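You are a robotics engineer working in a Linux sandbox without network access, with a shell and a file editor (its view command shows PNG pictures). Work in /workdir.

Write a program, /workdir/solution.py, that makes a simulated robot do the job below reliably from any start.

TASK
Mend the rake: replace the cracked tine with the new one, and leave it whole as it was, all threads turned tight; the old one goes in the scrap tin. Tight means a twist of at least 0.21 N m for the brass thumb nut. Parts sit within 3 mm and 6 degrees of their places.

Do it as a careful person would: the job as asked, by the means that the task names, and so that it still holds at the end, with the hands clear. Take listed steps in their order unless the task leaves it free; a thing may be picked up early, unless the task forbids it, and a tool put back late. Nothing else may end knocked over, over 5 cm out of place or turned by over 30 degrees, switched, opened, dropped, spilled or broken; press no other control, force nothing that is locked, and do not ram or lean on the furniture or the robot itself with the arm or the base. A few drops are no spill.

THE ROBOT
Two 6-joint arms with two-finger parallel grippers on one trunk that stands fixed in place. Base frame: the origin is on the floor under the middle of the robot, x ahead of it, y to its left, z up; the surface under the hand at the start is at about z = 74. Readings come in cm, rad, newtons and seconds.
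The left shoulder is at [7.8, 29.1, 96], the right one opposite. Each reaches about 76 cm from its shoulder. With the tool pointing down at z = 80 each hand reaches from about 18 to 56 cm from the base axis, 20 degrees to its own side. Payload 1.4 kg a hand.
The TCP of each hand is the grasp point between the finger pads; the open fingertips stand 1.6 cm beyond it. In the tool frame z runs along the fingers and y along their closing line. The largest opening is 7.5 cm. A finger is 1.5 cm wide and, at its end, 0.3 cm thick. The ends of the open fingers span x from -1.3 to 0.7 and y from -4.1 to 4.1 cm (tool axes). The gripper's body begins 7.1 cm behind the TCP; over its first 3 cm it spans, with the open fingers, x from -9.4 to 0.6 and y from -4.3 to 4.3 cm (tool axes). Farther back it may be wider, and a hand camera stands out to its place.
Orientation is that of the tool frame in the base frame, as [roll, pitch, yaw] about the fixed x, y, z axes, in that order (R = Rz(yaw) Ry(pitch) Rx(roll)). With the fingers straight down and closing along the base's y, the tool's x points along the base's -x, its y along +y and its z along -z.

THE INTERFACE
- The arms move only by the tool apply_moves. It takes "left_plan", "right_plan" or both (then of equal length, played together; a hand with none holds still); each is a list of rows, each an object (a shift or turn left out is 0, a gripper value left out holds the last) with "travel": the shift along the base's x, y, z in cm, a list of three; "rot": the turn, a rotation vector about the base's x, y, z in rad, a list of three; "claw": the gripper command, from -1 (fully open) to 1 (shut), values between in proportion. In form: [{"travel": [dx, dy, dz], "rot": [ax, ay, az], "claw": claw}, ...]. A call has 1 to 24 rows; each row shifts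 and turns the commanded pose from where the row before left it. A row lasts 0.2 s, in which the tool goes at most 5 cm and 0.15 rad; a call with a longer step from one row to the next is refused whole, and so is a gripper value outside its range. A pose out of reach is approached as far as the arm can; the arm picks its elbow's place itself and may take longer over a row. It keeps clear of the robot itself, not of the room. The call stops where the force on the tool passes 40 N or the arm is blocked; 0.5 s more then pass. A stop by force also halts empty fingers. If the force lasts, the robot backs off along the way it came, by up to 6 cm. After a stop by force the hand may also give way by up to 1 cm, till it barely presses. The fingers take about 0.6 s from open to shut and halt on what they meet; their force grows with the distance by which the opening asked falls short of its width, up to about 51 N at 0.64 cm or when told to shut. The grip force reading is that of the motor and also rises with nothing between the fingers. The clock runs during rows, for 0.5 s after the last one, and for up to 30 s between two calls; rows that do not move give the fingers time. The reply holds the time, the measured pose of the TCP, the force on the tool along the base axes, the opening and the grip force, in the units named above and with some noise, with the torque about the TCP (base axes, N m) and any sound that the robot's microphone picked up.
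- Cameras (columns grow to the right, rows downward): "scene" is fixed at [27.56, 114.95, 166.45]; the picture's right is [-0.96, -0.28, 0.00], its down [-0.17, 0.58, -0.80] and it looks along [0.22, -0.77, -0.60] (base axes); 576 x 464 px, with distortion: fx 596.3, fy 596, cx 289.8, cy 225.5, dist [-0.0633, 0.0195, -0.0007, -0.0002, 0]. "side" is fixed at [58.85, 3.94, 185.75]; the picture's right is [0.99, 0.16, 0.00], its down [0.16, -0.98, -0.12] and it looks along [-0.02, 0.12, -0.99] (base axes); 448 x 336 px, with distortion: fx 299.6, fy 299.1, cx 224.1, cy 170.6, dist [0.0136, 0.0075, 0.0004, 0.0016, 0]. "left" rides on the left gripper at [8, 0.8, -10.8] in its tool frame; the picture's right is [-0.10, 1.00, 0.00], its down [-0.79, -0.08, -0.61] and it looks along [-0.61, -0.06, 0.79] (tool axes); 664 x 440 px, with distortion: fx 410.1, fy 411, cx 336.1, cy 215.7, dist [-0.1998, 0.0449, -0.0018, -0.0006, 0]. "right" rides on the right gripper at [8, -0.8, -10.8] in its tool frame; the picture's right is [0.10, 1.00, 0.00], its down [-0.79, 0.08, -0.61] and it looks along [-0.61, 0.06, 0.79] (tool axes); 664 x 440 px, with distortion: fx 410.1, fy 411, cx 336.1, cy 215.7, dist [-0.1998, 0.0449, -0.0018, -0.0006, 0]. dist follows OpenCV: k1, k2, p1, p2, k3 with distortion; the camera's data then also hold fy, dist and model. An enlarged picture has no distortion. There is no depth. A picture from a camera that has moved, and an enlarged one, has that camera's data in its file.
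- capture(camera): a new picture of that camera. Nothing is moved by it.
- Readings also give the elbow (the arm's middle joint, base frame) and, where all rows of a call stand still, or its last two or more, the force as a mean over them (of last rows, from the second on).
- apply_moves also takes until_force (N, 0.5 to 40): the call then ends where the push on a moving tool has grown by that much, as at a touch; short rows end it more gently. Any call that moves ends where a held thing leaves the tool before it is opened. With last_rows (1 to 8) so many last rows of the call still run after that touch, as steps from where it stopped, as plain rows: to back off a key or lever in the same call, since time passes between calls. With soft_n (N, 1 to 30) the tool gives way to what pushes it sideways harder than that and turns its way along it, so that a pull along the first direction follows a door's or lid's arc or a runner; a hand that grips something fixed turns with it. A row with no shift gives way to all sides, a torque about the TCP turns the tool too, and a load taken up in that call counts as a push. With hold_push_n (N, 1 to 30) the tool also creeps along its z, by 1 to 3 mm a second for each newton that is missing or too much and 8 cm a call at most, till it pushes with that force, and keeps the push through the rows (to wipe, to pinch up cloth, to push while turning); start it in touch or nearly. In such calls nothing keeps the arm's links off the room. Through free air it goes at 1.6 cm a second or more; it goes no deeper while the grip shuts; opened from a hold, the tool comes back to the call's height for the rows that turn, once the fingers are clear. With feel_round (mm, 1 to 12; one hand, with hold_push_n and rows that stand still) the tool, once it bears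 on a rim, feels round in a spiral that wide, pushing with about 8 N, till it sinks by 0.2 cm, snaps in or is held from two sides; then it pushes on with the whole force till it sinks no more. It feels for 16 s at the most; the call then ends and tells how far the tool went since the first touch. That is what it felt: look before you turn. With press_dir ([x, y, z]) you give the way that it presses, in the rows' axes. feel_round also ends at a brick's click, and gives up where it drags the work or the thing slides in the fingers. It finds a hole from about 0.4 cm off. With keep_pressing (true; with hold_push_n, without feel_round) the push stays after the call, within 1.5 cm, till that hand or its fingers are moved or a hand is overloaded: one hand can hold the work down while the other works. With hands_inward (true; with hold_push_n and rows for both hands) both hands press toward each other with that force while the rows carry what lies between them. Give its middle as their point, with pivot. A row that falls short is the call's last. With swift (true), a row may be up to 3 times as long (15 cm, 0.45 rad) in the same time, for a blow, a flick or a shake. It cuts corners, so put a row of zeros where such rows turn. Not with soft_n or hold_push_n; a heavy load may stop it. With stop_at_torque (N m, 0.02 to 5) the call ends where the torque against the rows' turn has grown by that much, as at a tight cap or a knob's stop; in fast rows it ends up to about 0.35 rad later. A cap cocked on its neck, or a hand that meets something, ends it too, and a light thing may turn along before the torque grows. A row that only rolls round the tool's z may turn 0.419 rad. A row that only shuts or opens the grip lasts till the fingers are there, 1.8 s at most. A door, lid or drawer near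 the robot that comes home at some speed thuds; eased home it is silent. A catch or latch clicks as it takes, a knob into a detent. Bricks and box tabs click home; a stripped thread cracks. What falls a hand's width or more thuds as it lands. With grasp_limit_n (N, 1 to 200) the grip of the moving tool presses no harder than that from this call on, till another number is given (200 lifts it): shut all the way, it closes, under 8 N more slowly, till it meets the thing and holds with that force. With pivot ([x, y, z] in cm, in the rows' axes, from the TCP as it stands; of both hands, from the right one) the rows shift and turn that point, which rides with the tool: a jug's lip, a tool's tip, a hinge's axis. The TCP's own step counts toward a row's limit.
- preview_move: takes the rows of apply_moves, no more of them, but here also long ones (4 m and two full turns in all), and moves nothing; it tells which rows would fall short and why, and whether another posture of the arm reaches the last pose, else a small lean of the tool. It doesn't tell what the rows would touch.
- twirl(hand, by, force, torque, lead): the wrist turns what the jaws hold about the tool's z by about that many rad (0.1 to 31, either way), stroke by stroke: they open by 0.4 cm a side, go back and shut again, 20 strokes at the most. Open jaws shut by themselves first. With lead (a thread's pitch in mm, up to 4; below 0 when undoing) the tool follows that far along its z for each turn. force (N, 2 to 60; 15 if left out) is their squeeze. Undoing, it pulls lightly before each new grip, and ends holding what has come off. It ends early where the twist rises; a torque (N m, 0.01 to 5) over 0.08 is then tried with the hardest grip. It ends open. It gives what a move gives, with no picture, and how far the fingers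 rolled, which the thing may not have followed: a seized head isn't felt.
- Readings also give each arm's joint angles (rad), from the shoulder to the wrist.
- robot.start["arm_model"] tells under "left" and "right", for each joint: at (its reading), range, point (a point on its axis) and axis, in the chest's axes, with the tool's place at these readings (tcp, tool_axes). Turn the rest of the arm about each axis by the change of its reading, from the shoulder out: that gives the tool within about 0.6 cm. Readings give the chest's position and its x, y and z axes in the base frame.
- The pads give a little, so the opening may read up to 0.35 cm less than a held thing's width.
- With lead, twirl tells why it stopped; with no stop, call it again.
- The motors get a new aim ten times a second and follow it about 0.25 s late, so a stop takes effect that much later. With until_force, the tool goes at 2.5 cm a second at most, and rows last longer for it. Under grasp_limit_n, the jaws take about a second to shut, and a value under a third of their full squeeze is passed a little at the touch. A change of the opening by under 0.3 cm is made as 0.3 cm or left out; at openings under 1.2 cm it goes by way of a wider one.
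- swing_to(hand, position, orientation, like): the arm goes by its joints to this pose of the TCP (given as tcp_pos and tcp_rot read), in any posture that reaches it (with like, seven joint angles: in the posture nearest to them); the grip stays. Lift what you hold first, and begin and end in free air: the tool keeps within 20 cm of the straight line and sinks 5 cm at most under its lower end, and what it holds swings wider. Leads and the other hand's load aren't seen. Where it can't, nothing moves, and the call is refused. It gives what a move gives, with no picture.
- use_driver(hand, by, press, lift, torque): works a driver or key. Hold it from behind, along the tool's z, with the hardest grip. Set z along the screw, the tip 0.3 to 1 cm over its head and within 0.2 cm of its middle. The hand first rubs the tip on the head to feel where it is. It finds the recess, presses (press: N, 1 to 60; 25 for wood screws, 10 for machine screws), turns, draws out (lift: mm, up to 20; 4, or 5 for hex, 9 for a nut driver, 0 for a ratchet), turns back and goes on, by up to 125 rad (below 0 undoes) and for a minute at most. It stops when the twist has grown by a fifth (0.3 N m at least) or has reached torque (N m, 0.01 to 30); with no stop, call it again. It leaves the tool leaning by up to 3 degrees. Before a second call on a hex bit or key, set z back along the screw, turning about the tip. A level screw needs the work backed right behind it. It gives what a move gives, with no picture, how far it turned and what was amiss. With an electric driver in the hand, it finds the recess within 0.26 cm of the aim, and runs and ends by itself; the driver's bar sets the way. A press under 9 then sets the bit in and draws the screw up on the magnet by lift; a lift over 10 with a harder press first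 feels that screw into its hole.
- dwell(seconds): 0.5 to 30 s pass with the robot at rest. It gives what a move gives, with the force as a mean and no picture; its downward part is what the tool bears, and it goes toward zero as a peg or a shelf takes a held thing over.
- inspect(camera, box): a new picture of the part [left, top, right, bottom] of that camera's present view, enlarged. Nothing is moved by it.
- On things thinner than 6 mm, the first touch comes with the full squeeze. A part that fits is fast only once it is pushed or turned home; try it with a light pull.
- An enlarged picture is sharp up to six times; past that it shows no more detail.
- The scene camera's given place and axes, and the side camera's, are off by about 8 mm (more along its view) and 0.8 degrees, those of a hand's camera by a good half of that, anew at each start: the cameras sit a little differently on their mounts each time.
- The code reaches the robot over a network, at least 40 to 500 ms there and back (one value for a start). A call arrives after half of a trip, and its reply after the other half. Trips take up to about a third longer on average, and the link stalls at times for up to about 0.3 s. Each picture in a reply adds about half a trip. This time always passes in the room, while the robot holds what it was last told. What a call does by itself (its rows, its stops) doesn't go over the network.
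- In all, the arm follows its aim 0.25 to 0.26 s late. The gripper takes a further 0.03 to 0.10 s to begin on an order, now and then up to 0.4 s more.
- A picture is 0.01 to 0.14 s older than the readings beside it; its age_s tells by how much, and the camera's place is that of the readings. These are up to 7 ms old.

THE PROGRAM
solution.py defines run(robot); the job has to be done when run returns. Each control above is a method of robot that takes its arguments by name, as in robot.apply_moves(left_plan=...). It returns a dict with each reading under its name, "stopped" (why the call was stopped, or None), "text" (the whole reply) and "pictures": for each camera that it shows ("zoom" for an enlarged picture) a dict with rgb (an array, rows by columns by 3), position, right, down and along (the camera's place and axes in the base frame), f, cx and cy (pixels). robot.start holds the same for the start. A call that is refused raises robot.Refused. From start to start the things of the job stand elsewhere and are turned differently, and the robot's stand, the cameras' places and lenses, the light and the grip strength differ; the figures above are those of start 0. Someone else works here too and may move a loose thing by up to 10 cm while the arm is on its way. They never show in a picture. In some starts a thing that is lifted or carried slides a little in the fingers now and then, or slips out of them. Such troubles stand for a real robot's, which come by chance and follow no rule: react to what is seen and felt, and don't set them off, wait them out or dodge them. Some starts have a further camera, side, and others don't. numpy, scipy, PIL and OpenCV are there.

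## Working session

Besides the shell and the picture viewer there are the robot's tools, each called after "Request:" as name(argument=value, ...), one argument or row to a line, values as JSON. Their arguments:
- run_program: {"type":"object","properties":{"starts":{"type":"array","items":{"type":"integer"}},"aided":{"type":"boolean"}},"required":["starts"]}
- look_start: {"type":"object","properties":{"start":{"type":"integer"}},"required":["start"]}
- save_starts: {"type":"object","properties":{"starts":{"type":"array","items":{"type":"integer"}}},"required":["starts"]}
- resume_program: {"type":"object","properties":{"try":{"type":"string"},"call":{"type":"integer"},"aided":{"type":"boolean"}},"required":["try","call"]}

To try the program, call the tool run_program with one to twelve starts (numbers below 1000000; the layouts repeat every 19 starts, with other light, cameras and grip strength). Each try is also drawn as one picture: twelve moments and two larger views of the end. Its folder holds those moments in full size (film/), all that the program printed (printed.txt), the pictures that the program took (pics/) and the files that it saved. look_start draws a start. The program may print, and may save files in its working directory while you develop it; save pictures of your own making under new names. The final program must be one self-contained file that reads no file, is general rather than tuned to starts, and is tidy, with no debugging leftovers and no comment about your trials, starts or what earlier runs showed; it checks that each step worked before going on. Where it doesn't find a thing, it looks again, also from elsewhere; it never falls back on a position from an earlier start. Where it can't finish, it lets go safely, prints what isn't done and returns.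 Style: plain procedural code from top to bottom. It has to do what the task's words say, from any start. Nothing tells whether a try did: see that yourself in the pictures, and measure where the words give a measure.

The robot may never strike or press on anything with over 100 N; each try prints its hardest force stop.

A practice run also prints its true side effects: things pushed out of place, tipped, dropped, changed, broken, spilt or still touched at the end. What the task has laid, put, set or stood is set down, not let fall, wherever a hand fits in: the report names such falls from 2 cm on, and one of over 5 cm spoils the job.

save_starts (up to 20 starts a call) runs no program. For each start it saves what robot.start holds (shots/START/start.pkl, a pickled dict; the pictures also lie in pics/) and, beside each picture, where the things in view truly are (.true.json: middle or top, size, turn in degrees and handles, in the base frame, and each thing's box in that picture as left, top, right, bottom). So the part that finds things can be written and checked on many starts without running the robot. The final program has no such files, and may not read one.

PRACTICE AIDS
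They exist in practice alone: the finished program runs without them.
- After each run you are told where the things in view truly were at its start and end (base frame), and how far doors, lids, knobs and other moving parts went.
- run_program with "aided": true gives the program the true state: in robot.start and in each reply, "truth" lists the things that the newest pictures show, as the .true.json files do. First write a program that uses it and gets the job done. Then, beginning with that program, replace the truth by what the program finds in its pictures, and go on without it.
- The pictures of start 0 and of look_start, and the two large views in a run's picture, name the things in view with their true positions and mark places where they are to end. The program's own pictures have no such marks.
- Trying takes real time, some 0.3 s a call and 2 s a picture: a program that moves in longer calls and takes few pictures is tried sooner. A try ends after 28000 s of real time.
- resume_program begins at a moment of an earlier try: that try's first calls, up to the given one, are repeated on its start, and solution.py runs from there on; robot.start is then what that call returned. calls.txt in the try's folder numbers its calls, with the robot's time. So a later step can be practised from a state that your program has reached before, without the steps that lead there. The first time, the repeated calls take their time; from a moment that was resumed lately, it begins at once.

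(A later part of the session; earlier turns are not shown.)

```bash
cd /workdir && wc -l src/*.py && cat src/0_head.py src/a_vis.py src/b_things.py
```

```text
   14 src/0_head.py
  310 src/a_vis.py
   99 src/b_things.py
  251 src/c_arm.py
  288 src/d_look.py
  444 src/e_job.py
   95 src/z_dev.py
 1501 total
"""Mends the rake: nuts and keeper bar off, cracked tine into the tin, new tine in, bar and nuts back on.

Lengths are in cm; poses are 4 x 4 matrices, in the base frame unless said otherwise.
"""
from functools import lru_cache
from itertools import combinations, groupby

import cv2
import numpy as np
from scipy.spatial import ConvexHull
from scipy.spatial.transform import Rotation

# ---------------------------------------------------------------- geometry

UP = np.array([0.0, 0.0, 1.0])


def unit(v):
    return v / (np.linalg.norm(v, axis=-1, keepdims=True) + 1e-12)


def frame(p=(0, 0, 0), turn=(0, 0, 0)):
    T = np.eye(4)
    T[:3, :3] = Rotation.from_rotvec(turn).as_matrix()
    T[:3, 3] = p
    return T


def inv(T):
    return np.linalg.inv(T)


def carry(T, p):
    return np.asarray(p, float) @ T[:3, :3].T + T[:3, 3]


def turn_of(T):
    return Rotation.from_matrix(T[..., :3, :3]).as_rotvec()


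def spin(degrees):
    return frame(turn=np.radians(degrees) * UP)


def tip(degrees):
    return frame(turn=(0, np.radians(degrees), 0))


def raised(T, height):
    return frame(height * UP) @ T


def offset(T, x):
    """The poses shifted by x[:3] and turned by x[3:] about their own origins."""
    T = np.array(T)
    T[..., :3, :3] = Rotation.from_rotvec(x[3:]).as_matrix() @ T[..., :3, :3]
    T[..., :3, 3] += x[:3]
    return T


def difference(A, B):
    """The offset that takes the pose A to B."""
    return np.r_[B[:3, 3] - A[:3, 3], turn_of(B @ inv(A))]


# ---------------------------------------------------------------- bodies made of convex solids

# Colour of each material as (log brightness, log red/green, log green/blue), relative to the bench.
TONES = {"wood": (0, 0, 0), "green": (-1.2, -0.7, -0.1), "orange": (0, 0.55, 0.6), "brass": (0, 0, 1.0),
         "steel": (0.1, -0.25, -0.45), "grey": (0, -0.3, -0.45), "red": (-0.7, 0.9, -0.4),
         "finger": (-1.1, -0.35, -0.6), "dark": (-2.0, -0.2, -0.2), "any": (0, 0, 0)}
NAMES = list(TONES)
TONE = np.array([TONES[n] for n in NAMES]) * [0.5, 1, 1]


def solid(points, material, sharp=True):
    points = np.array(points, float)
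    hull = ConvexHull(points)
    planes = hull.equations
    ends, sides = [], []
    for i, (corners, beside) in enumerate(zip(hull.simplices, hull.neighbors)):
        for k, j in enumerate(beside):
            if j > i and planes[i, :3] @ planes[j, :3] < 0.99999:
                ends.append(points[np.delete(corners, k)])
                sides.append(planes[[i, j]])
    middle = points.mean(0)
    return dict(planes=np.unique(planes.round(6), axis=0), ends=np.array(ends), sides=np.array(sides),
                material=NAMES.index(material), sharp=sharp, middle=middle, points=points,
                radius=np.linalg.norm(points - middle, axis=1).max())


def box(x, y, z, material, sharp=True):
    return solid([(a, b, c) for a in x for b in y for c in z], material, sharp)


def lathe(profile, material, x=0.0, y=0.0, sharp=True):
    a = np.arange(24) * np.pi / 12
    return solid([(x + r * c, y + r * s, z) for r, z in profile for c, s in zip(np.cos(a), np.sin(a))],
                 material, sharp)


def corners(solids):
    return np.vstack([s["points"] for s in solids])


def placed(solids, T):
    return [dict(s, planes=s["planes"] @ inv(T), sides=s["sides"] @ inv(T), ends=carry(T, s["ends"]),
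                 points=carry(T, s["points"]), middle=carry(T, s["middle"])) for s in solids]


def distance(s, points):
    return (points @ s["planes"][:, :3].T + s["planes"][:, 3]).max(1)


def skin(s):
    """Points spread over the surface of a solid."""
    if "skin" not in s:
        steps = [np.linspace(a, b, int((b - a) / 0.6) + 2) for a, b in zip(s["points"].min(0), s["points"].max(0))]
        grid = np.stack(np.meshgrid(*steps), -1).reshape(-1, 3)
        edges = [np.linspace(a, b, int(np.linalg.norm(b - a) / 0.5) + 2) for a, b in s["ends"]]
        points = np.vstack(edges + [grid[np.abs(distance(s, grid)) < 0.02]])
        s["skin"] = points[np.unique((points / 0.3).round(), axis=0, return_index=True)[1]]
    return s["skin"]


# ---------------------------------------------------------------- fitting a body's outline to a picture

def tones(rgb):
    light = np.log(rgb.astype(np.float32) + 12)
    return np.dstack([0.5 * light.mean(2), light[..., 0] - light[..., 1], light[..., 1] - light[..., 2]])


def make_view(pic, T):
    return dict(T=T, f=np.array([pic["f"], pic.get("fy", pic["f"])]), c=np.array([pic["cx"], pic["cy"]]) - 0.5,
                dist=np.array(pic.get("dist", np.zeros(5)), float), rgb=pic["rgb"], tones=tones(pic["rgb"]))


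def project(view, points):
    q = carry(inv(view["T"]), points)
    x, y = (q[..., i] / np.maximum(q[..., 2], 0.1) for i in (0, 1))
    k1, k2, p1, p2, k3 = view["dist"]
    r = np.minimum(x * x + y * y, 1.6)
    g = 1 + r * (k1 + r * (k2 + r * k3))
    return np.stack([x * g + 2 * p1 * x * y + p2 * (r + 2 * x * x),
                     y * g + 2 * p2 * x * y + p1 * (r + 2 * y * y)], -1) * view["f"] + view["c"]


def rays(view, pixels):
    K = np.array([[view["f"][0], 0, view["c"][0]], [0, view["f"][1], view["c"][1]], [0, 0, 1]])
    q = cv2.undistortPoints(np.array(pixels, float).reshape(-1, 1, 2), K, view["dist"])[:, 0]
    return unit(np.c_[q, np.ones(len(q))]) @ view["T"][:3, :3].T


def on_level(view, pixel, z):
    eye, way = view["T"][:3, 3], rays(view, pixel)[0]
    return eye + way * (z - eye[2]) / min(way[2], -0.01)


def in_picture(view, pixels, border=5):
    return ((pixels >= border) & (pixels < np.array(view["rgb"].shape[1::-1]) - border)).all(-1)


def silhouette(view, solids, T):
    mask = np.zeros(view["rgb"].shape[:2], np.uint8)
    for s in solids:
        pixels = np.clip(project(view, carry(T, s["points"])), -3000, 3000)
        cv2.fillConvexPoly(mask, cv2.convexHull(pixels.round().astype(np.int32)), 1)
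    return mask


def first_hit(eye, ways, bodies):
    """For each ray: the number of the solid that it meets first, its material and its distance."""
    depth = np.full(len(ways), np.inf)
    which = np.full(len(ways), -1)
    material = np.zeros(len(ways), int)
    n = 0
    for solids, T in bodies:
        o, d = carry(inv(T), eye), ways @ T[:3, :3]
        for s in solids:
            m = s["middle"] - o
            near = np.flatnonzero(m @ m - (d @ m) ** 2 < s["radius"] ** 2)
            slope = d[near] @ s["planes"][:, :3].T
            t = -(s["planes"][:, :3] @ o + s["planes"][:, 3]) / np.where(slope == 0, 1e-12, slope)
            enter = np.where(slope < 0, t, 0).max(1, initial=0)
            hit = (enter < np.where(slope >= 0, t, np.inf).min(1, initial=np.inf)) & (enter < depth[near])
            depth[near[hit]], which[near[hit]], material[near[hit]] = enter[hit], n, s["material"]
            n += 1
    return which, material, depth


def outline(view, solids, T, others, spacing=4.0):
    """Visible outline points of a body: place (body axes), outward normal (pixels), colour step, weight, solid."""
    eye = view["T"][:3, 3]
    o = carry(inv(T), eye)
    found = []
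    for n, s in enumerate(solids):
        facing = s["sides"][..., :3] @ o + s["sides"][..., 3] > 0
        rim = (facing[:, 0] != facing[:, 1]) & s["sharp"]
        for (a, b), side in zip(s["ends"][rim], s["sides"][rim]):
            normal = unit(np.cross(b - a, a - o))
            normal *= np.sign(normal @ (side[0, :3] + side[1, :3]))
            length = np.linalg.norm(np.cross(unit(a - o), unit(b - o))) * view["f"][0] / spacing
            length /= 3 if np.linalg.norm(b - a) > 10 else 1.5 if np.linalg.norm(b - a) > 1.5 else 1
            count = int(min(length, 150)) + 1
            at = a + np.outer((np.arange(count) + 0.5) / count, b - a)
            found.append(np.c_[at, np.tile([*normal, min(1, length / count), n], (count, 1))])
    found = np.vstack(found)
    p, out = carry(T, found[:, :3]), found[:, 3:6] @ T[:3, :3].T
    u = project(view, p)
    seen = in_picture(view, u) & ((p - eye) @ view["T"][:3, 2] > 2)
    found, p, out, u = found[seen], p[seen], out[seen], u[seen]
    bodies = [(solids, T)] + list(others)
    own, inside, _ = first_hit(eye, unit(p - 0.04 * out - eye), bodies)
    _, outside, behind = first_hit(eye, unit(p + 0.06 * out - eye), bodies)
    step = TONE[inside] - TONE[outside]
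    vague = (inside == NAMES.index("any")) != (outside == NAMES.index("any"))
    good = (own == found[:, 7]) & (vague | (np.linalg.norm(step, axis=1) > 0.15))
    good &= behind > np.linalg.norm(p - eye, axis=1) - 1.0
    step = unit(step) * ~vague[:, None]
    along = unit(project(view, p + 0.01 * np.cross(out, unit(p - eye))) - u)
    normal = np.c_[along[:, 1], -along[:, 0]]
    normal *= np.sign(((project(view, p + 0.01 * out) - u) * normal).sum(1))[:, None]
    return dict(at=found[good, :3], normal=normal[good], step=step[good], weight=found[good, 6],
                part=found[good, 7].astype(int), scale=view["f"][0] / np.linalg.norm(p[good] - eye, axis=1))


def sample(view, kind, blur, pixels):
    if (kind, blur) not in view:
        view[kind, blur] = cv2.GaussianBlur(view[kind].astype(np.float32), (0, 0), blur)
    pixels = pixels.astype(np.float32)
    return cv2.remap(view[kind, blur], pixels[..., 0], pixels[..., 1], cv2.INTER_LINEAR,
                     borderMode=cv2.BORDER_REPLICATE)


def find_edges(view, u, rim, reach):
    """For each outline point: how far along its normal the expected edge lies, and how clear it is."""
    offsets = np.arange(-int(np.max(reach)) - 2, int(np.max(reach)) + 3)
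    grid = u[:, None] + offsets[None, :, None] * rim["normal"][:, None]
    tone, rgb = sample(view, "tones", 1.0, grid), sample(view, "rgb", 0.8, grid)
    drop = 2 * (tone[:, :-2] - tone[:, 2:])
    strength = np.where(rim["step"].any(1)[:, None], np.einsum("nkc,nc->nk", drop, rim["step"]),
                        0.6 * np.linalg.norm(drop, axis=2))
    a, b, c = strength[:, :-2], strength[:, 1:-1], strength[:, 2:]
    far = np.abs(offsets[2:-2]) / np.reshape(reach, (-1, 1))
    merit = np.where((b >= a) & (b > c) & (b > 0.08) & (far <= 1), np.abs(b) ** 0.7 * np.exp(-far ** 2), 0)
    i, k = np.arange(len(u)), merit.argmax(1)
    edge = offsets[k + 2].astype(float)
    change = (np.diff(rgb, axis=1) ** 2).sum(2) + 1e-3
    between = offsets[1:] - 0.5
    for _ in range(3):
        w = change * np.exp(-0.5 * ((between - edge[:, None]) / 1.3) ** 2)
        edge = w @ between / w.sum(1)
    return edge, np.clip(b[i, k] / 0.3, 0, 1) * (merit[i, k] > 0)


def nudged(T, x, about):
    return frame(about + x[:3], x[3:]) @ frame(-about) @ T


def project_nudged(view, points, xs, about):
    turns = Rotation.from_rotvec(xs[:, 3:]).as_matrix()
    return project(view, (points - about) @ turns.transpose(0, 2, 1) + (about + xs[:, :3])[:, None])


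def likely_shifts(view, rim, T0, prior, about, spread):
    """Nudges that slide the outline onto the right colour steps, the best first."""
    rng = np.random.default_rng(1)
    weight = rim["weight"] * rim["step"].any(1) + 1e-6
    pick = rng.choice(len(weight), 200, p=weight / weight.sum())
    points, normal, step = carry(T0, rim["at"][pick]), rim["normal"][pick], rim["step"][pick]
    scale = np.median(rim["scale"])
    u = project_nudged(view, points, np.vstack([np.zeros(6), 1e-4 * np.eye(6)]), about)
    J = ((u[1:] - u[0]) / 1e-4 / scale).reshape(6, -1)
    cover = np.linalg.inv(prior + J @ J.T / len(points) / spread ** 2)
    count = int(np.clip(1500 * spread, 300, 3000))
    xs = rng.multivariate_normal(np.zeros(6), cover, count) * rng.uniform(0, 1, (count, 1)) ** 0.5
    u = project_nudged(view, points, xs, about)
    gap = max(1.5, min(0.4 * spread, 0.35) * scale)
    blur = float(np.ceil(gap / 2))
    drop = sample(view, "tones", blur, u - gap * normal) - sample(view, "tones", blur, u + gap * normal)
    score = np.tanh((drop * step).sum(2) / 0.35).mean(1) - 0.004 * ((xs @ prior) * xs).sum(1)
    return xs[np.argsort(-score)[:4]]


def settle(view, rim, T0, x, prior, about, widths):
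    """Draws the outline onto the edges near it, within each of the widths (cm) in turn."""
    points = carry(T0, rim["at"])
    for width in widths:
        reach = np.maximum(4, width * rim["scale"])
        u = project_nudged(view, points, x[None], about)[0]
        edge, trust = find_edges(view, u, rim, reach)
        goal = (u * rim["normal"]).sum(1) + edge
        wide = width > 0.2
        tolerance = reach / 2 if wide else np.maximum(0.8, reach / 4)
        weight = rim["weight"] * trust * (rim["step"].any(1) | (not wide))
        for loose in (2, 1, 1):
            u = project_nudged(view, points, x + np.vstack([np.zeros(6), 1e-4 * np.eye(6)]), about)
            place = (u * rim["normal"]).sum(2)
            J, miss = (place[1:] - place[0]).T / 1e-4, goal - place[0]
            w = weight / (1 + (miss / tolerance / loose) ** 2) / (tolerance * (1 if wide else 2)) ** 2
            info = J.T @ (J * w[:, None])
            x = x + np.linalg.solve(info + prior, J.T @ (w * miss) - prior @ x)
    met = (trust > 0.3) & (np.abs(miss) < np.maximum(1.3, 0.04 * rim["scale"]))
    return dict(T=nudged(T0, x, about), x=x, info=info, share=rim["weight"] @ met / rim["weight"].sum(),
                count=rim["weight"] @ met, rim=rim, met=met)


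def fit(view, solids, T0, others, slack, about, spread=0.5):
    """Pose of a body whose outline best matches the picture, near T0; share is the part of it that matches."""
    prior = np.diag(1 / np.square(slack)) if np.ndim(slack) == 1 else slack
    best = nothing = dict(T=T0, share=0.0, count=0, info=np.zeros((6, 6)), x=np.zeros(6))
    rim = outline(view, solids, T0, others)
    if len(rim["at"]) < 12:
        return nothing
    if spread:
        widths = [w for w in (0.9, 0.6, 0.6, 0.4, 0.4, 0.25, 0.25, 0.15, 0.1) if w <= max(spread, 0.15)]
        tries = [settle(view, rim, T0, x, prior, about, widths[n:] or [0.1])
                 for n, x in enumerate([np.zeros(6), *likely_shifts(view, rim, T0, prior, about, spread)])]
        best = max(tries, key=lambda t: t["share"] - 0.003 * t["x"] @ prior @ t["x"])
        rim = outline(view, solids, best["T"], others)
        if len(rim["at"]) < 12:
            return nothing
    widths = [0.4, 0.25] if spread > 0.8 else []
    return settle(view, rim, T0, best["x"], prior, about, widths + [0.15, 0.1, 0.08, 0.08])


# ---------------------------------------------------------------- the rake, its parts and the hand

BENCH = 74.0
# In the rake's own axes: the origin on the bench under the head's middle, x along the handle.
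HOLES = [2.8 * k for k in range(-2, 3)]
STUDS = [-10.0, 10.0]
TINE_SEAT, BAR_SEAT, NUT_SEAT, STUD_TOP = 1.8, 3.5, 4.3, 5.6
THREAD = 0.8  # how far a nut travels on its stud

HEAD = [box((-1.9, 1.9), (-12, 12), (1.02, 3.0), "green"),
        box((1.9, 9), (-1.4, 1.4), (1, 3.3), "green", False), box((9, 33), (-1.6, 1.6), (1, 4.4), "any", False),
        box((-4, 4), (-14, 14), (0, 1.01), "wood", False)]
HEAD += [lathe([(0.36, 1.02), (0.36, 1.1), (0.22, 1.25)], "steel", x, y) for x in (-2.8, 2.8) for y in (-12.8, 12.8)]
HEAD += [lathe([(0.47, 3.0), (0.47, 3.01)], "dark", 0, y) for y in HOLES]
HEAD += [lathe([(0.9, 3.0), (0.9, BAR_SEAT)], "green", 0, y) for y in STUDS]
HEAD += [lathe([(0.395, BAR_SEAT), (0.395, STUD_TOP - 0.16), (0.3, STUD_TOP)], "steel", 0, y) for y in STUDS]


def tine_kind(colour):
    model = [lathe([(0.55, 1.7), (0.54, 5.22), (0.265, 7.82), (0.12, 7.99)], colour),
             lathe([(0.95, 1.2), (0.95, 1.7)], colour), lathe([(0.32, 0.02), (0.455, 0.18), (0.455, 1.2)], colour)]
    return dict(model=model, colour=colour, middle=(0, 0, 3.7), area=(2, 16), round=True,
                rests=[(0, 0.8), (96, 0)], open=2.4, shut=0.0, width=1.0)


def tin_model():
    half = [(7.45, -3.2), (7.45, 3.2), (7.1, 3.85), (6.45, 4.2), (-6.45, 4.2), (-7.1, 3.85)]
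    rim = np.vstack([half, np.negative(half)])
    section = [(0, 3.0), (0.25, 3.0), (0.3, 0.0), (0.55, 0.0)]
    walls = [solid([(*(p - inset * np.sign(p)), z) for p in pair for inset, z in section], "red")
             for pair in zip(rim, np.roll(rim, 1, 0))]
    return walls + [solid([(*(p - 0.3 * np.sign(p)), z) for p in rim for z in (0, 0.4)], "red")]


# area: what it may cover in a picture (cm2); rests: its tilts (degrees) and heights at rest;
# open, shut: the openings to ask for round it and on it; width: the opening when it is held.
NUT = dict(model=[lathe([(0.9, 0.0), (0.9, 0.7)], "brass"), lathe([(1.47, 0.7), (1.47, 1.61), (1.38, 1.7)], "brass"),
                  lathe([(0.425, 1.7), (0.425, 1.71)], "dark")],
           colour="brass", middle=(0, 0, 1.1), area=(1.5, 12), round=True,
           rests=[(0, 0), (48, 0), (90, 0), (180, 0)], open=3.9, shut=2.05, width=2.88)
BAR = dict(model=[box((-1.6, 1.6), (-12, 12), (0, 0.78), "any"), box((-1.6, 1.6), (-12, 12), (0.78, 0.8), "steel")]
           + [lathe([(0.65, 0.8), (0.65, 0.81)], "any", 0, y) for y in HOLES]
           + [lathe([(0.5, 0.8), (0.5, 0.81)], "any", 0, y) for y in STUDS],
           colour="grey", middle=(0, 0, 0.4), area=(15, 120), round=False,
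           rests=[(0, 0)], open=4.8, shut=2.3, width=3.15)
TIN = dict(model=tin_model(), colour="red", middle=(0, 0, 1.5), area=(30, 220), round=False, rests=[(0, 0)],
           share=0.4)
TINE, CRACKED_TINE = tine_kind("orange"), tine_kind("grey")

# A finger's cross-sections from its tip back: z, front x, back x, thickness.
FINGER = [(1.6, 0.42, -0.34, 0.22), (1.48, 0.63, -0.6, 0.25), (1.11, 0.57, -1.01, 0.38), (-0.94, 0.56, -2.57, 0.73),
          (-2.1, 0.61, -3.64, 1.13), (-4.2, 0.6, -5.4, 2.06)]
PALM = box((-9.4, 0.8), (-6.2, 6.2), (-10, -4.0), "finger", False)


@lru_cache(None)
def fingers(width, margin=0.0):
    solids = []
    for side in (-1, 1):
        cuts = [[(x, side * (width / 2 + y), z + margin) for x, y in
                 [(front + margin, -margin), (front + margin, thick + margin), (back - margin, -margin),
                  (back - margin, min(thick, 0.4) + margin)]] for z, front, back, thick in FINGER]
        solids += [solid(sum(cuts[a:b], []), "finger") for a, b in ((0, 3), (2, 4), (3, 5), (4, 6))]
    return solids


@lru_cache(None)
def hand_model(width):
    """Fingers, their bases, the gripper's body, the wrist, and the camera on its stalk."""
    boxes = [((-9.4, 0.7), (side * width / 2, side * (width / 2 + 2.1)), (-7.1, -4.2)) for side in (-1, 1)]
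    boxes += [((-9.4, 0.7), (-4.5, 4.5), (-10, -7.1)), ((-7.4, -1.4), (-3, 3), (-22, -10)),
              ((-2, 7), (-1.5, 1.5), (-13.2, -11.6)), ((6.8, 10.2), (-2, 2), (-14, -10.6))]
    return fingers(width) + [box(*sides, "finger") for sides in boxes]


# What is known so far. Each thing has a pose T and a place: "rake", "loose", "lost", or the hand that holds it.
S = {}


class Trouble(Exception):
    """Something has not gone as it should."""


def add_thing(name, kind, y=None, z=None, place="rake"):
    seat = None if y is None else S["rake"] @ frame((0, y, z))
    S["things"].append(dict(kind, name=name, seat=seat, T=seat if place == "rake" else None, place=place))
    return S["things"][-1]


def held(hand):
    return next((thing for thing in S["things"] if thing["place"] == hand), None)


def bodies(but=None):
    """The rake and the things at rest whose poses are known."""
    rake = [] if S["rake"] is None else [(HEAD, S["rake"])]
    return rake + [(t["model"], t["T"]) for t in S["things"] if t["place"] in ("rake", "loose") and t is not but]
```

```bash
cd /workdir && cat src/c_arm.py
```

```text
# ---------------------------------------------------------------- moving the arms

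HANDS = ("left", "right")
SIDE = {"left": 1, "right": -1}
FRICTION = np.array([0.1, 0.1, 0.25])
MOST_LEAD = np.array([0.5, 0.5, 1.6, 0.03, 0.03, 0.03])
STILL = [{}, {}]


def call(name, **arguments):
    try:
        reply = getattr(S["robot"], name)(**arguments)
    except S["robot"].Refused as refusal:
        raise Trouble(str(refusal))
    if "left_tcp_pos" in reply:
        S["now"] = reply
    return reply


def reading(hand):
    T = frame(S["now"][hand + "_tcp_pos"])
    T[:3, :3] = Rotation.from_euler("xyz", S["now"][hand + "_tcp_rot"]).as_matrix()
    return T


def opening(hand):
    return S["now"][hand + "_grip_width"]


def tool(hand):
    """The true pose of the tool: its reading with the error that the hand's camera last showed."""
    return offset(reading(hand), S["error"][hand])


def as_read(hand, T):
    return offset(T, -S["error"][hand])


def lead(hand):
    """How far the commanded pose lies ahead of the tool."""
    return difference(reading(hand), S["aim"][hand])


def grasp_pose(point, yaw, lean, pad=(0, 0, 0)):
    """The tool leaning from straight down toward the heading yaw (degrees), with the point at pad (tool axes)."""
    return frame(point) @ spin(yaw) @ tip(180 - lean) @ frame(np.negative(pad))


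def claw(width):
    return {"claw": float(np.clip(1 - width / 3.75, -1, 1))}


def rows_along(poses, step=2.5, turn=0.14):
    rows = []
    for A, B in zip(poses, poses[1:]):
        x = difference(A, B)
        n = int(max(np.linalg.norm(x[:3]) / step, np.linalg.norm(x[3:]) / turn)) + 1
        rows += [{"travel": x[:3] / n, "rot": x[3:] / n}] * n
    return rows


def play(hand, rows, **options):
    """Runs the rows, keeps track of the commanded pose, and notices a stop or a lost load."""
    steps = np.array([[*row.get("travel", (0, 0, 0)), *row.get("rot", (0, 0, 0))] for row in rows], float)
    grain = np.repeat([0.01, 0.001], 3)
    steps = np.diff((steps.cumsum(0) / grain).round() * grain, axis=0, prepend=0).round(3)
    rows = [dict(row, travel=step[:3].tolist(), rot=step[3:].tolist()) for row, step in zip(rows, steps)]
    for i in range(0, len(rows), 24):
        reply = call("apply_moves", **{hand + "_plan": rows[i:i + 24]}, **options)
        for step in steps[i:i + 24]:
            S["aim"][hand] = offset(S["aim"][hand], step)
        short = "out of reach" in reply["text"]
        if reply["stopped"] or short:
            S["aim"][hand] = reading(hand)
        thing = held(hand)
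        if thing and opening(hand) < thing["shut"] + 0.3:
            thing.update(place="lost", T=tool(hand) @ thing["grip"])
            raise Trouble("the %s slipped out of the fingers" % thing["name"])
        if reply["stopped"] and "stop_at_torque" in options:
            break
        if reply["stopped"] or short:
            raise Trouble(reply["stopped"] or "a pose was out of reach")
    return reply


def move(hand, *poses, step=2.5):
    play(hand, rows_along([S["aim"][hand], *as_read(hand, poses)], step))


def shift(hand, by, step=1.0):
    play(hand, rows_along([np.eye(4), frame(by)], step))


def steer(hand, x):
    """Moves the commanded pose on by the offset x, but never far ahead of the tool."""
    ahead = np.clip(lead(hand) + x, -MOST_LEAD - abs(x), MOST_LEAD + abs(x))
    play(hand, rows_along([S["aim"][hand], offset(reading(hand), ahead)], 0.6, 0.05) + STILL)


def miss(hand, T, point):
    return carry(T, point) - carry(tool(hand), point)


def home_in(hand, T, point=(0, 0, 0), within=0.08, angle=0.02, tries=10):
    """Creeps on against the joints' friction till the point (tool axes) is where the pose T has it."""
    before = np.full(3, np.inf)
    for n in range(tries):
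        way, turn = miss(hand, T, point), turn_of(T @ inv(tool(hand)))
        turn *= np.linalg.norm(turn) > angle and n < tries - 3
        off = np.abs(way) > within * np.array([1, 1, 1.5])
        off[2] &= way[2] > 0 or lead(hand)[2] > -0.7
        if not off.any() and not turn.any():
            break
        stuck = off & (np.abs(way - before) < 0.3 * np.abs(way))
        push = 0.8 * way * (1, 1, off[2]) + stuck * np.sign(way) * FRICTION - np.cross(turn, tool(hand)[:3, :3] @ point)
        steer(hand, np.r_[push, turn])
        before = way
        show(hand, '     home', miss(hand, T, point), np.degrees(turn))  #DBG
    if np.linalg.norm(miss(hand, T, point)) > 1.0:
        raise Trouble("the hand did not get to its place")


def lower(hand, T, point, push=0.6, fine=False):
    """Lowers the point (tool axes) toward its place at T till the tool lags by push; gives the height left."""
    lag = -0.8
    for _ in range(50):
        way, turn = miss(hand, T, point), turn_of(T @ inv(tool(hand)))
        if lag > push or way[2] > 1.0:
            break
        step = 0.25 if fine and lag < 0.2 and lag > -0.1 else np.clip(-way[2] / 3, 0.4, 0.9)
        steer(hand, np.r_[0.7 * way[:2] * (lag < 0.2), -step, 0.4 * turn])
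        sunk = miss(hand, T, point)[2] - way[2]
        lag = 0 if sunk > 0.6 * step else lag + step - sunk
        show(hand, '    lower', step, sunk, lag, miss(hand, T, point))  #DBG
    return -miss(hand, T, point)[2]


def relax(hand):
    """Takes the pressure off whatever the tool bears on."""
    play(hand, rows_along([S["aim"][hand], reading(hand)], 0.6))


# ---------------------------------------------------------------- reach and clearance

def arm_of(start, hand):
    model = start["arm_model"][hand]
    real = np.flatnonzero(np.any(model["axis"], axis=1))
    chest, T = frame(start["chest position"]), frame(model["tcp"])
    chest[:3, :3], T[:3, :3] = (Rotation.from_matrix(np.transpose(axes)).as_matrix()
                                for axes in (start["chest axes"], model["tool_axes"]))
    low, high = np.array(model["range"])[real].T
    return dict(at=np.array(model["at"])[real], low=np.where(low > 0, 0.2, low), high=high, tool=chest @ T,
                axis=unit(np.array(model["axis"])[real]) @ chest[:3, :3].T, point=carry(chest, model["point"])[real])


def arm_poses(arm, joints):
    """For rows of joint angles: the tool's poses, the joints' axes and points on them."""
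    T = np.tile(np.eye(4), (len(joints), 1, 1))
    axes, points = [], []
    for axis, point, angle in zip(arm["axis"], arm["point"], (joints - arm["at"]).T):
        axes.append(T[:, :3, :3] @ axis)
        points.append(T[:, :3, :3] @ point + T[:, :3, 3])
        link = np.tile(np.eye(4), (len(joints), 1, 1))
        link[:, :3, :3] = Rotation.from_rotvec(np.outer(angle, axis)).as_matrix()
        link[:, :3, 3] = point - link[:, :3, :3] @ point
        T = T @ link
    return T @ arm["tool"], np.stack(axes, 1), np.stack(points, 1)


def solve(hand, poses):
    """Joint angles for the poses, and how far (rad) they keep from their limits: below zero is out of reach."""
    arm, poses = S["arm"][hand], as_read(hand, poses)
    joints = np.tile(np.r_[arm["at"][:-1], 0], (len(poses), 1))
    for _ in range(25):
        T, axes, points = arm_poses(arm, joints)
        left = np.c_[(poses - T)[:, :3, 3] / 25, turn_of(poses @ inv(T))]
        J = np.concatenate([np.cross(axes, T[:, None, :3, 3] - points) / 25, axes], 2)
        change = np.linalg.solve(J @ J.transpose(0, 2, 1) + 0.003 * np.eye(6), J @ left[..., None])[..., 0]
        joints = np.clip(joints + np.clip(change, -0.4, 0.4), arm["low"], arm["high"])
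    return joints, np.minimum(joints - arm["low"], arm["high"] - joints).min(1) - 5 * np.linalg.norm(left, axis=1)


def obstacles(but=None):
    return np.vstack([np.zeros(3)] + [carry(T, skin(s)) for solids, T in bodies(but) for s in solids])


def clearance(solids, poses, points, floor):
    """The least gap that the solids keep at these poses from the points, the robot's stand and (thrice) the floor."""
    gap, own = 3.0, corners(solids)
    for T in poses:
        near, ends = carry(inv(T), points), carry(T, own)
        near = near[((near > own.min(0) - gap) & (near < own.max(0) + gap)).all(1)]
        gap = min(gap, 3 * (ends[:, 2].min() - floor), np.maximum(ends[:, 0] - 18.5, ends[:, 2] - 91).min())
        for s in solids:
            close = near[((near - s["middle"]) ** 2).sum(1) < (s["radius"] + 1.5) ** 2]
            gap = distance(s, close).min(initial=gap)
    return gap


def choose(hands, costs, poses, width, but=None, room=1.0):
    """The hand and the number of the best option; each has a cost and a few poses to reach in the clear."""
    poses, points, ranked, best = np.array(poses), obstacles(but), [], None
    for rank, hand in enumerate(hands):
        margins = solve(hand, poses.reshape(-1, 4, 4))[1].reshape(len(poses), -1).min(1)
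        ranked += [(cost + 2 * rank + 15 * max(0, 0.25 - margin), hand, n)
                   for n, (cost, margin) in enumerate(zip(costs, margins)) if margin > 0.04]
    for cost, hand, n in sorted(ranked):
        if best and cost >= best[0]:
            break
        gap = clearance(hand_model(round(width, 1)), poses[n], points, BENCH - 0.35)
        cost += 8 * max(0, room - gap)
        if gap > 0.05 and (not best or cost < best[0]):
            best = cost, hand, n
    if not best:
        raise Trouble("no hand reaches it")
    return best[1:]


def rest_pose(hand):
    return grasp_pose((30, 38 * SIDE[hand], 94), -15 * SIDE[hand], 10)


def glide(hand, goal):
    """Goes to the goal by an even turn of the joints, as low as the things in between allow."""
    start, thing, points = tool(hand), held(hand), obstacles()
    solids = hand_model(round(opening(hand), 1)) + (placed(thing["model"], thing["grip"]) if thing else [])
    lowest, routes = min(start[2, 3], goal[2, 3]), []
    for level in lowest + np.array([0, 1, 2, 3, 4.5, 6, 8, 10, 12, 15, 18]):
        ends = [raised(T, max(0, level - T[2, 3])) for T in (start, goal)]
        joints = solve(hand, ends)[0]
        joints = np.linspace(*joints, int(np.abs(joints[1] - joints[0]).max() / 0.045) + 3)
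        route = offset(arm_poses(S["arm"][hand], joints)[0], S["error"][hand])
        routes.append((clearance(solids, route, points, BENCH + 2.3), route))
        if routes[-1][0] > 1.2:
            break
    route = max(routes, key=lambda r: r[0])[1]
    sag = np.clip(lead(hand)[2], 0, 1.2) if thing else 0
    move(hand, *raised(np.array([*route, goal]), sag), step=2.5 if thing else 4)


def park(hand):
    if np.linalg.norm(miss(hand, rest_pose(hand), np.zeros(3))) > 5:
        glide(hand, rest_pose(hand))


def travel(hand, goal):
    park(HANDS[1 - HANDS.index(hand)])
    S["busy"] = hand
    glide(hand, goal)
```

```bash
cd /workdir && cat src/d_look.py
```

```text
# ---------------------------------------------------------------- looking

def camera_pose(pic):
    T = frame(pic["position"])
    T[:3, :3] = Rotation.from_matrix(np.transpose([pic["right"], pic["down"], pic["along"]])).as_matrix()
    return T


def picture(hand, points=None, margin=0.0):
    """A view through the hand's camera, enlarged round the points if some are given."""
    lens = dict(S["lens"][hand], T=tool(hand) @ S["camera"][hand])
    size, zoom = np.array(lens["rgb"].shape[1::-1]), 1
    if points is not None:
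        pixels = project(lens, points)
        border = margin * lens["f"][0] / np.linalg.norm(points.mean(0) - lens["T"][:3, 3])
        zoom = min(5, *size / (np.ptp(pixels, axis=0) + 2 * border))
    if zoom < 1.25:
        pic = call("capture", camera=hand)["pictures"][hand]
    else:
        half = size / zoom / 2
        middle = np.clip((pixels.min(0) + pixels.max(0)) / 2, half, size - half)
        part = np.r_[middle - half, middle + half].astype(int).tolist()
        pic = call("inspect", camera=hand, box=part)["pictures"]["zoom"]
    return make_view(pic, offset(camera_pose(pic) @ inv(S["mount"][hand]), S["error"][hand]) @ S["camera"][hand])


def own_body(hand, view, but=None):
    """The parts of the hand, and its load, that stand in its camera's view."""
    T, thing = view["T"] @ inv(S["camera"][hand]), held(hand)
    load = [(thing["model"], T @ thing["grip"])] if thing and thing is not but else []
    return [(fingers(round(opening(hand), 1), 0.1) + [PALM], T)] + load


def calibrate(hand):
    """Finds where the camera really sits on the hand, from the outline of the open fingers."""
    model = fingers(opening(hand))
    view = picture(hand, carry(tool(hand), [(x, y, z) for x, z in ((0.6, 1.6), (-2, -1)) for y in (-4.5, 4.5)]), 1.0)
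    view["T"] = S["mount"][hand]
    found = fit(view, model + [PALM], np.eye(4), [], [0.4] * 3 + [0.005] * 3, view["T"][:3, 3], 1.2)
    S["camera"][hand] = inv(found["T"]) @ view["T"]
    return found["share"] > 0.6


def locate(hand, doubt=0.25):
    """Corrects the hand's pose by what its camera shows of the rake's head and of the tines in it."""
    view = picture(hand)
    seen_from = view["T"] @ inv(S["camera"][hand])
    model, others = HEAD, own_body(hand, view)
    for thing in S["things"]:
        if thing["place"] == "rake" and thing["colour"] == "orange":
            model = model + placed(thing["model"], inv(S["rake"]) @ thing["seat"])
        elif thing["place"] in ("rake", "loose"):
            others.append((thing["model"], thing["T"]))
    for doubt in (doubt, 2.5 * doubt):
        found = fit(view, model, S["rake"], others, [doubt] * 3 + [doubt / 15] * 3, seen_from[:3, 3], 2.2 * doubt)
        if found["share"] > 0.55 and found["count"] > 35:
            correction = S["rake"] @ inv(found["T"])
            S["error"][hand] = difference(as_read(hand, seen_from), correction @ seen_from)
            return dict(view, T=correction @ view["T"])
    return None


def look_at(point, hands, far=False):
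    """Brings one of the hands' cameras over the point and gives that hand."""
    angles = [(yaw, lean) for yaw in range(-90, 91, 15) for lean in (0, 10, 20, 30, 40)]
    poses = [grasp_pose(point, yaw, lean, (-6.2, 0, 21) if far else (-2.4, 0, 13)) for yaw, lean in angles]
    costs = [abs(yaw) / 60 + abs(lean - 10) / 20 for yaw, lean in angles]
    hand, n = choose(hands, costs, [[T] for T in poses], 7.5, room=1.4)
    travel(hand, poses[n])
    if not held(hand) and opening(hand) < 7:
        play(hand, [claw(7.5)])
    return hand


def nearer_first(point):
    return HANDS if point[1] > 0 else HANDS[::-1]


def overviews(near):
    """Views of the bench: first from where the cameras are, then from one place after another."""
    yield picture(S["busy"])
    for camera in S["fixed cameras"]:
        pic = call("capture", camera=camera)["pictures"][camera]
        yield make_view(pic, camera_pose(pic))
    points = [np.array([x, y, BENCH]) for x in (32, 44, 56) for y in (-28, -10, 10, 28)]
    for point in sorted(points, key=lambda point: np.linalg.norm(point - near)):
        try:
            hand = look_at(point, nearer_first(point), far=True)
        except Trouble:
            continue
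        yield picture(hand)


def coloured(view, colour):
    """Where the picture has that colour, judged against the colour of the bench."""
    tone = cv2.GaussianBlur(view["tones"], (0, 0), 0.8)
    pixels = project(view, np.mgrid[25:62, -40:40, BENCH:BENCH + 1].reshape(3, -1).T).astype(int)
    wood = tone[tuple(pixels[in_picture(view, pixels)].T[::-1])]
    wood = wood[wood[:, 1] + wood[:, 2] > 0.25]
    light, red, yellow = (tone - np.median(wood if len(wood) > 20 else tone.reshape(-1, 3), 0)).transpose(2, 0, 1)
    return {"orange": (red > 0.3) & (yellow > 0.1) & (light > -0.45), "brass": (yellow > 0.4) & (red < 0.3),
            "red": (red > 0.35) & (yellow < 0.1), "green": red < -0.45,
            "grey": (red < -0.13) & (yellow < -0.25) & (light > -0.35)}[colour].astype(np.uint8)


def blobs(view, kind, known=()):
    """Patches on the bench that have the colour and about the size of that kind of thing."""
    mask = coloured(view, kind["colour"])
    for solids, T in known:
        mask[cv2.dilate(silhouette(view, solids, T), np.ones((7, 7))) > 0] = 0
    mask = cv2.morphologyEx(cv2.morphologyEx(mask, cv2.MORPH_OPEN, np.ones((2, 2))), cv2.MORPH_CLOSE, np.ones((3, 3)))
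    count, labels, stats, centres = cv2.connectedComponentsWithStats(mask)
    found = []
    for n in np.flatnonzero(stats[:, 4] > 8)[1:]:
        spot = on_level(view, centres[n], BENCH + kind["middle"][2])
        area = stats[n, 4] * (np.linalg.norm(spot - view["T"][:3, 3]) / view["f"][0]) ** 2
        if 19 < spot[0] < 70 and abs(spot[1]) < 55 and kind["area"][0] < area < kind["area"][1]:
            found.append(dict(mask=labels == n, centre=centres[n], spot=spot, area=area))
    return sorted(found, key=lambda blob: -blob["area"])


def lookalikes(thing):
    return [(t["model"], t["T"]) for t in S["things"]
            if t is not thing and t["colour"] == thing["colour"] and t["place"] in ("rake", "loose")]


def resting_poses(view, thing, blob):
    """Poses in which the thing could rest and fill the patch, the likeliest first."""
    ranked = []
    for tilt, height in thing["rests"]:
        for heading in range(0, 360, 10) if tilt % 180 else [0] if thing["round"] else range(-90, 90, 5):
            R = spin(heading) @ tip(tilt)
            middle = carry(R, thing["middle"])
            level = BENCH + height + middle[2] - carry(R, corners(thing["model"]))[:, 2].min()
            T = frame(on_level(view, blob["centre"], level) - middle) @ R
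            mask = silhouette(view, thing["model"], T) > 0
            ranked.append(((mask & blob["mask"]).sum() / (mask | blob["mask"]).sum(), T))
    return [T for overlap, T in sorted(ranked, key=lambda r: -r[0])[:4] if overlap > 0.25]


def measure(hand, thing, guesses, slack, spread, axes=np.eye(3)):
    """The thing's pose near one of the guesses, from a close-up; None if it isn't there."""
    view = picture(hand, np.vstack([carry(T, corners(thing["model"])) for T in guesses]), 0.6 + spread)
    others, turn = own_body(hand, view, thing) + bodies(thing), np.kron(np.eye(2), axes)
    prior = turn @ np.diag(1 / np.square(slack)) @ turn.T
    fits = [fit(view, thing["model"], T, others, prior, carry(T, thing["middle"]), spread) for T in guesses]
    best = max(fits, key=lambda found: found["share"])
    return best["T"] if best["share"] > thing.get("share", 0.55) and best["count"] > 20 else None


def recognise(hand, thing):
    """Looks for the thing among the patches of its colour that the hand's camera shows."""
    view = picture(hand)
    patches = blobs(view, thing, lookalikes(thing) + own_body(hand, view))
    for blob in patches[:4]:
        guesses = resting_poses(view, thing, blob)
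        T = measure(hand, thing, guesses, [1.5, 1.5, 0.7, 0.05, 0.05, 0.15], 1.0) if guesses else None
        if T is not None:
            thing.update(place="loose", T=T)
            return True
    return False


def likely_spots(thing):
    near = S["rake"][:3, 3]
    if thing["T"] is not None:
        near = np.r_[carry(thing["T"], thing["middle"])[:2], BENCH + thing["middle"][2]]
        yield near
    for view in overviews(near):
        yield from (blob["spot"] for blob in blobs(view, thing, lookalikes(thing))[:4])


def find(thing, hands=None):
    """Finds a loose thing, where it was last seen or else anywhere on the bench."""
    looked = []
    for spot in likely_spots(thing):
        if all(np.linalg.norm(spot - other) > 3 for other in looked):
            looked.append(spot)
            try:
                hand = look_at(spot, hands or nearer_first(spot), far=not thing["round"])
            except Trouble:
                continue
            locate(hand, 0.5)
            if recognise(hand, thing):
                return
    raise Trouble("the %s is nowhere to be seen" % thing["name"])


def look_again(hand, thing):
    """Measures a loose thing anew from close by."""
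    T = measure(hand, thing, [thing["T"]], [0.6, 0.6, 0.4, 0.03, 0.03, 0.06], 0.9)
    if T is None:
        thing["place"] = "lost"
        raise Trouble("the %s is not where it was" % thing["name"])
    thing["T"] = T


def look_at_load(hand):
    """Measures how the thing lies in the fingers now."""
    thing, T = held(hand), tool(hand)
    for doubt in (1, 3):
        slack = [0.3 * doubt, 0.12, 0.3 * doubt, 0.025, 0.08 * doubt, 0.025]
        found = measure(hand, thing, [T @ thing["grip"]], slack, 0.6 * doubt, T[:3, :3])
        if found is not None:
            thing["grip"] = inv(tool(hand)) @ found
            return True
    return False


def free_spot(hand, thing, wanted):
    """A pose for the thing on a bare stretch of the bench, near the wanted place."""
    size = 2 * np.abs(corners(thing["model"])).max(0)[:2] + 4.6
    for away in ((0, 0), (-7, 0), (0, 12), (-7, 12), (0, -12), (-7, -12)):
        centre = np.array([wanted[0] + away[0], wanted[1] + away[1] * SIDE[hand], BENCH])
        look_at(centre, [hand], far=True)
        view = locate(hand, 0.5) or picture(hand)
        cells = centre + np.mgrid[-14:14:0.2, -26:26:0.2, 0:1].transpose(1, 2, 3, 0)[:, :, 0]
        pixels, patch = project(view, cells), np.ones((5, 5))
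        tone = cv2.medianBlur(sample(view, "tones", 0.8, pixels), 5)
        rough = cv2.blur((cv2.dilate(tone, patch) - cv2.erode(tone, patch)).max(2), (5, 5))
        view["hidden"] = sum(silhouette(view, *body) for body in bodies() + own_body(hand, view))
        rough[~in_picture(view, pixels) | (sample(view, "hidden", 0.8, pixels) > 0.3) | (cells[..., 0] < 24)] = 1
        worst = cv2.dilate(rough, np.ones((size / 0.2).astype(int)), borderValue=1)
        cost = np.linalg.norm(cells - wanted, axis=2) + 100 * np.maximum(0, worst - 0.2)
        best = np.unravel_index(cost.argmin(), cost.shape)
        dbg('free spot', cells[best], worst[best]); save_map(rough, worst)  #DBG
        if worst[best] < 0.3:
            return frame(cells[best])
    raise Trouble("there is no room on the bench for the %s" % thing["name"])


# ---------------------------------------------------------------- finding the rake

WHOLE_RAKE = sum([placed(NUT["model"], frame((0, y, NUT_SEAT))) for y in STUDS]
                 + [placed(TINE["model"], frame((0, y, TINE_SEAT))) for y in HOLES],
                 HEAD + placed(BAR["model"], frame(BAR_SEAT * UP)))


def rake_guesses(view):
    """Poses of the rake that pairs of brass nuts, with the green head between them, suggest."""
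    nuts = [on_level(view, blob["centre"], BENCH + NUT_SEAT + 1.1) for blob in blobs(view, NUT)[:12]]
    green, ranked = coloured(view, "green"), []
    for a, b in combinations(sorted(nuts, key=lambda p: p[1]), 2):
        T = frame(np.r_[(a + b)[:2] / 2, BENCH]) @ spin(np.degrees(np.arctan2(a[0] - b[0], b[1] - a[1])))
        if abs(np.linalg.norm(a - b) - 20) < 4:
            ranked.append((green[silhouette(view, HEAD[:2], T) > 0].mean(), T))
    return [T for share, T in sorted(ranked, key=lambda r: -r[0]) if share > 0.05]


def sight_rake(hand, guess):
    """The tool's pose in the rake's axes, seen from that hand's side of it; None if the rake isn't there."""
    for yaw, lean, ahead in ((50, 30, 4), (35, 25, 2), (60, 35, 6)):
        travel(hand, guess @ grasp_pose(4 * UP, -yaw * SIDE[hand], lean, (-ahead, 0, 24)))
        if not calibrate(hand):
            continue
        view = picture(hand)
        for T in rake_guesses(view)[:2]:
            found = fit(view, WHOLE_RAKE, T, own_body(hand, view), [2, 2, 2, 0.07, 0.07, 0.07], T[:3, 3], 1.5)
            if found["share"] > 0.55:
                return inv(found["T"]) @ tool(hand), reading(hand)
    return None


def find_rake():
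    """Places the rake where both hands' views of it agree best with their readings."""
    for view in overviews((45, 0, BENCH)):
        for guess in rake_guesses(view)[:1]:
            sights = [sight_rake(hand, guess) for hand in HANDS]
            if all(sights):
                seen, read = np.array(sights)[:, :, :3, 3].transpose(1, 0, 2)
                R = spin(np.angle(complex(*(read[0] - read[1])[:2]) / complex(*(seen[0] - seen[1])[:2]), deg=True))
                S["rake"] = frame(np.r_[(read - carry(R, seen)).mean(0)[:2], BENCH]) @ R
                for hand, (in_rake, T) in zip(HANDS, sights):
                    S["error"][hand] = difference(T, S["rake"] @ in_rake)
                dbg('rake', S['rake'][:3, 3], np.degrees(turn_of(S['rake'])), [np.r_[e[:3], np.degrees(e[3:])] for e in S['error'].values()])  #DBG
                return
    raise Trouble("the rake is nowhere to be seen")


def orange_tines(hands):
    """For each hole of the head, whether a sound, orange tine stands in it."""
    hand = look_at(carry(S["rake"], (0, 0, 5)), hands)
    view = locate(hand, 0.5) or picture(hand)
    view["orange"] = coloured(view, "orange")
    shafts = carry(S["rake"], [[(0, y, z) for z in np.linspace(5, 8.5, 12)] for y in HOLES])
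    return sample(view, "orange", 0.8, project(view, shafts)).mean(1) > 0.4
```

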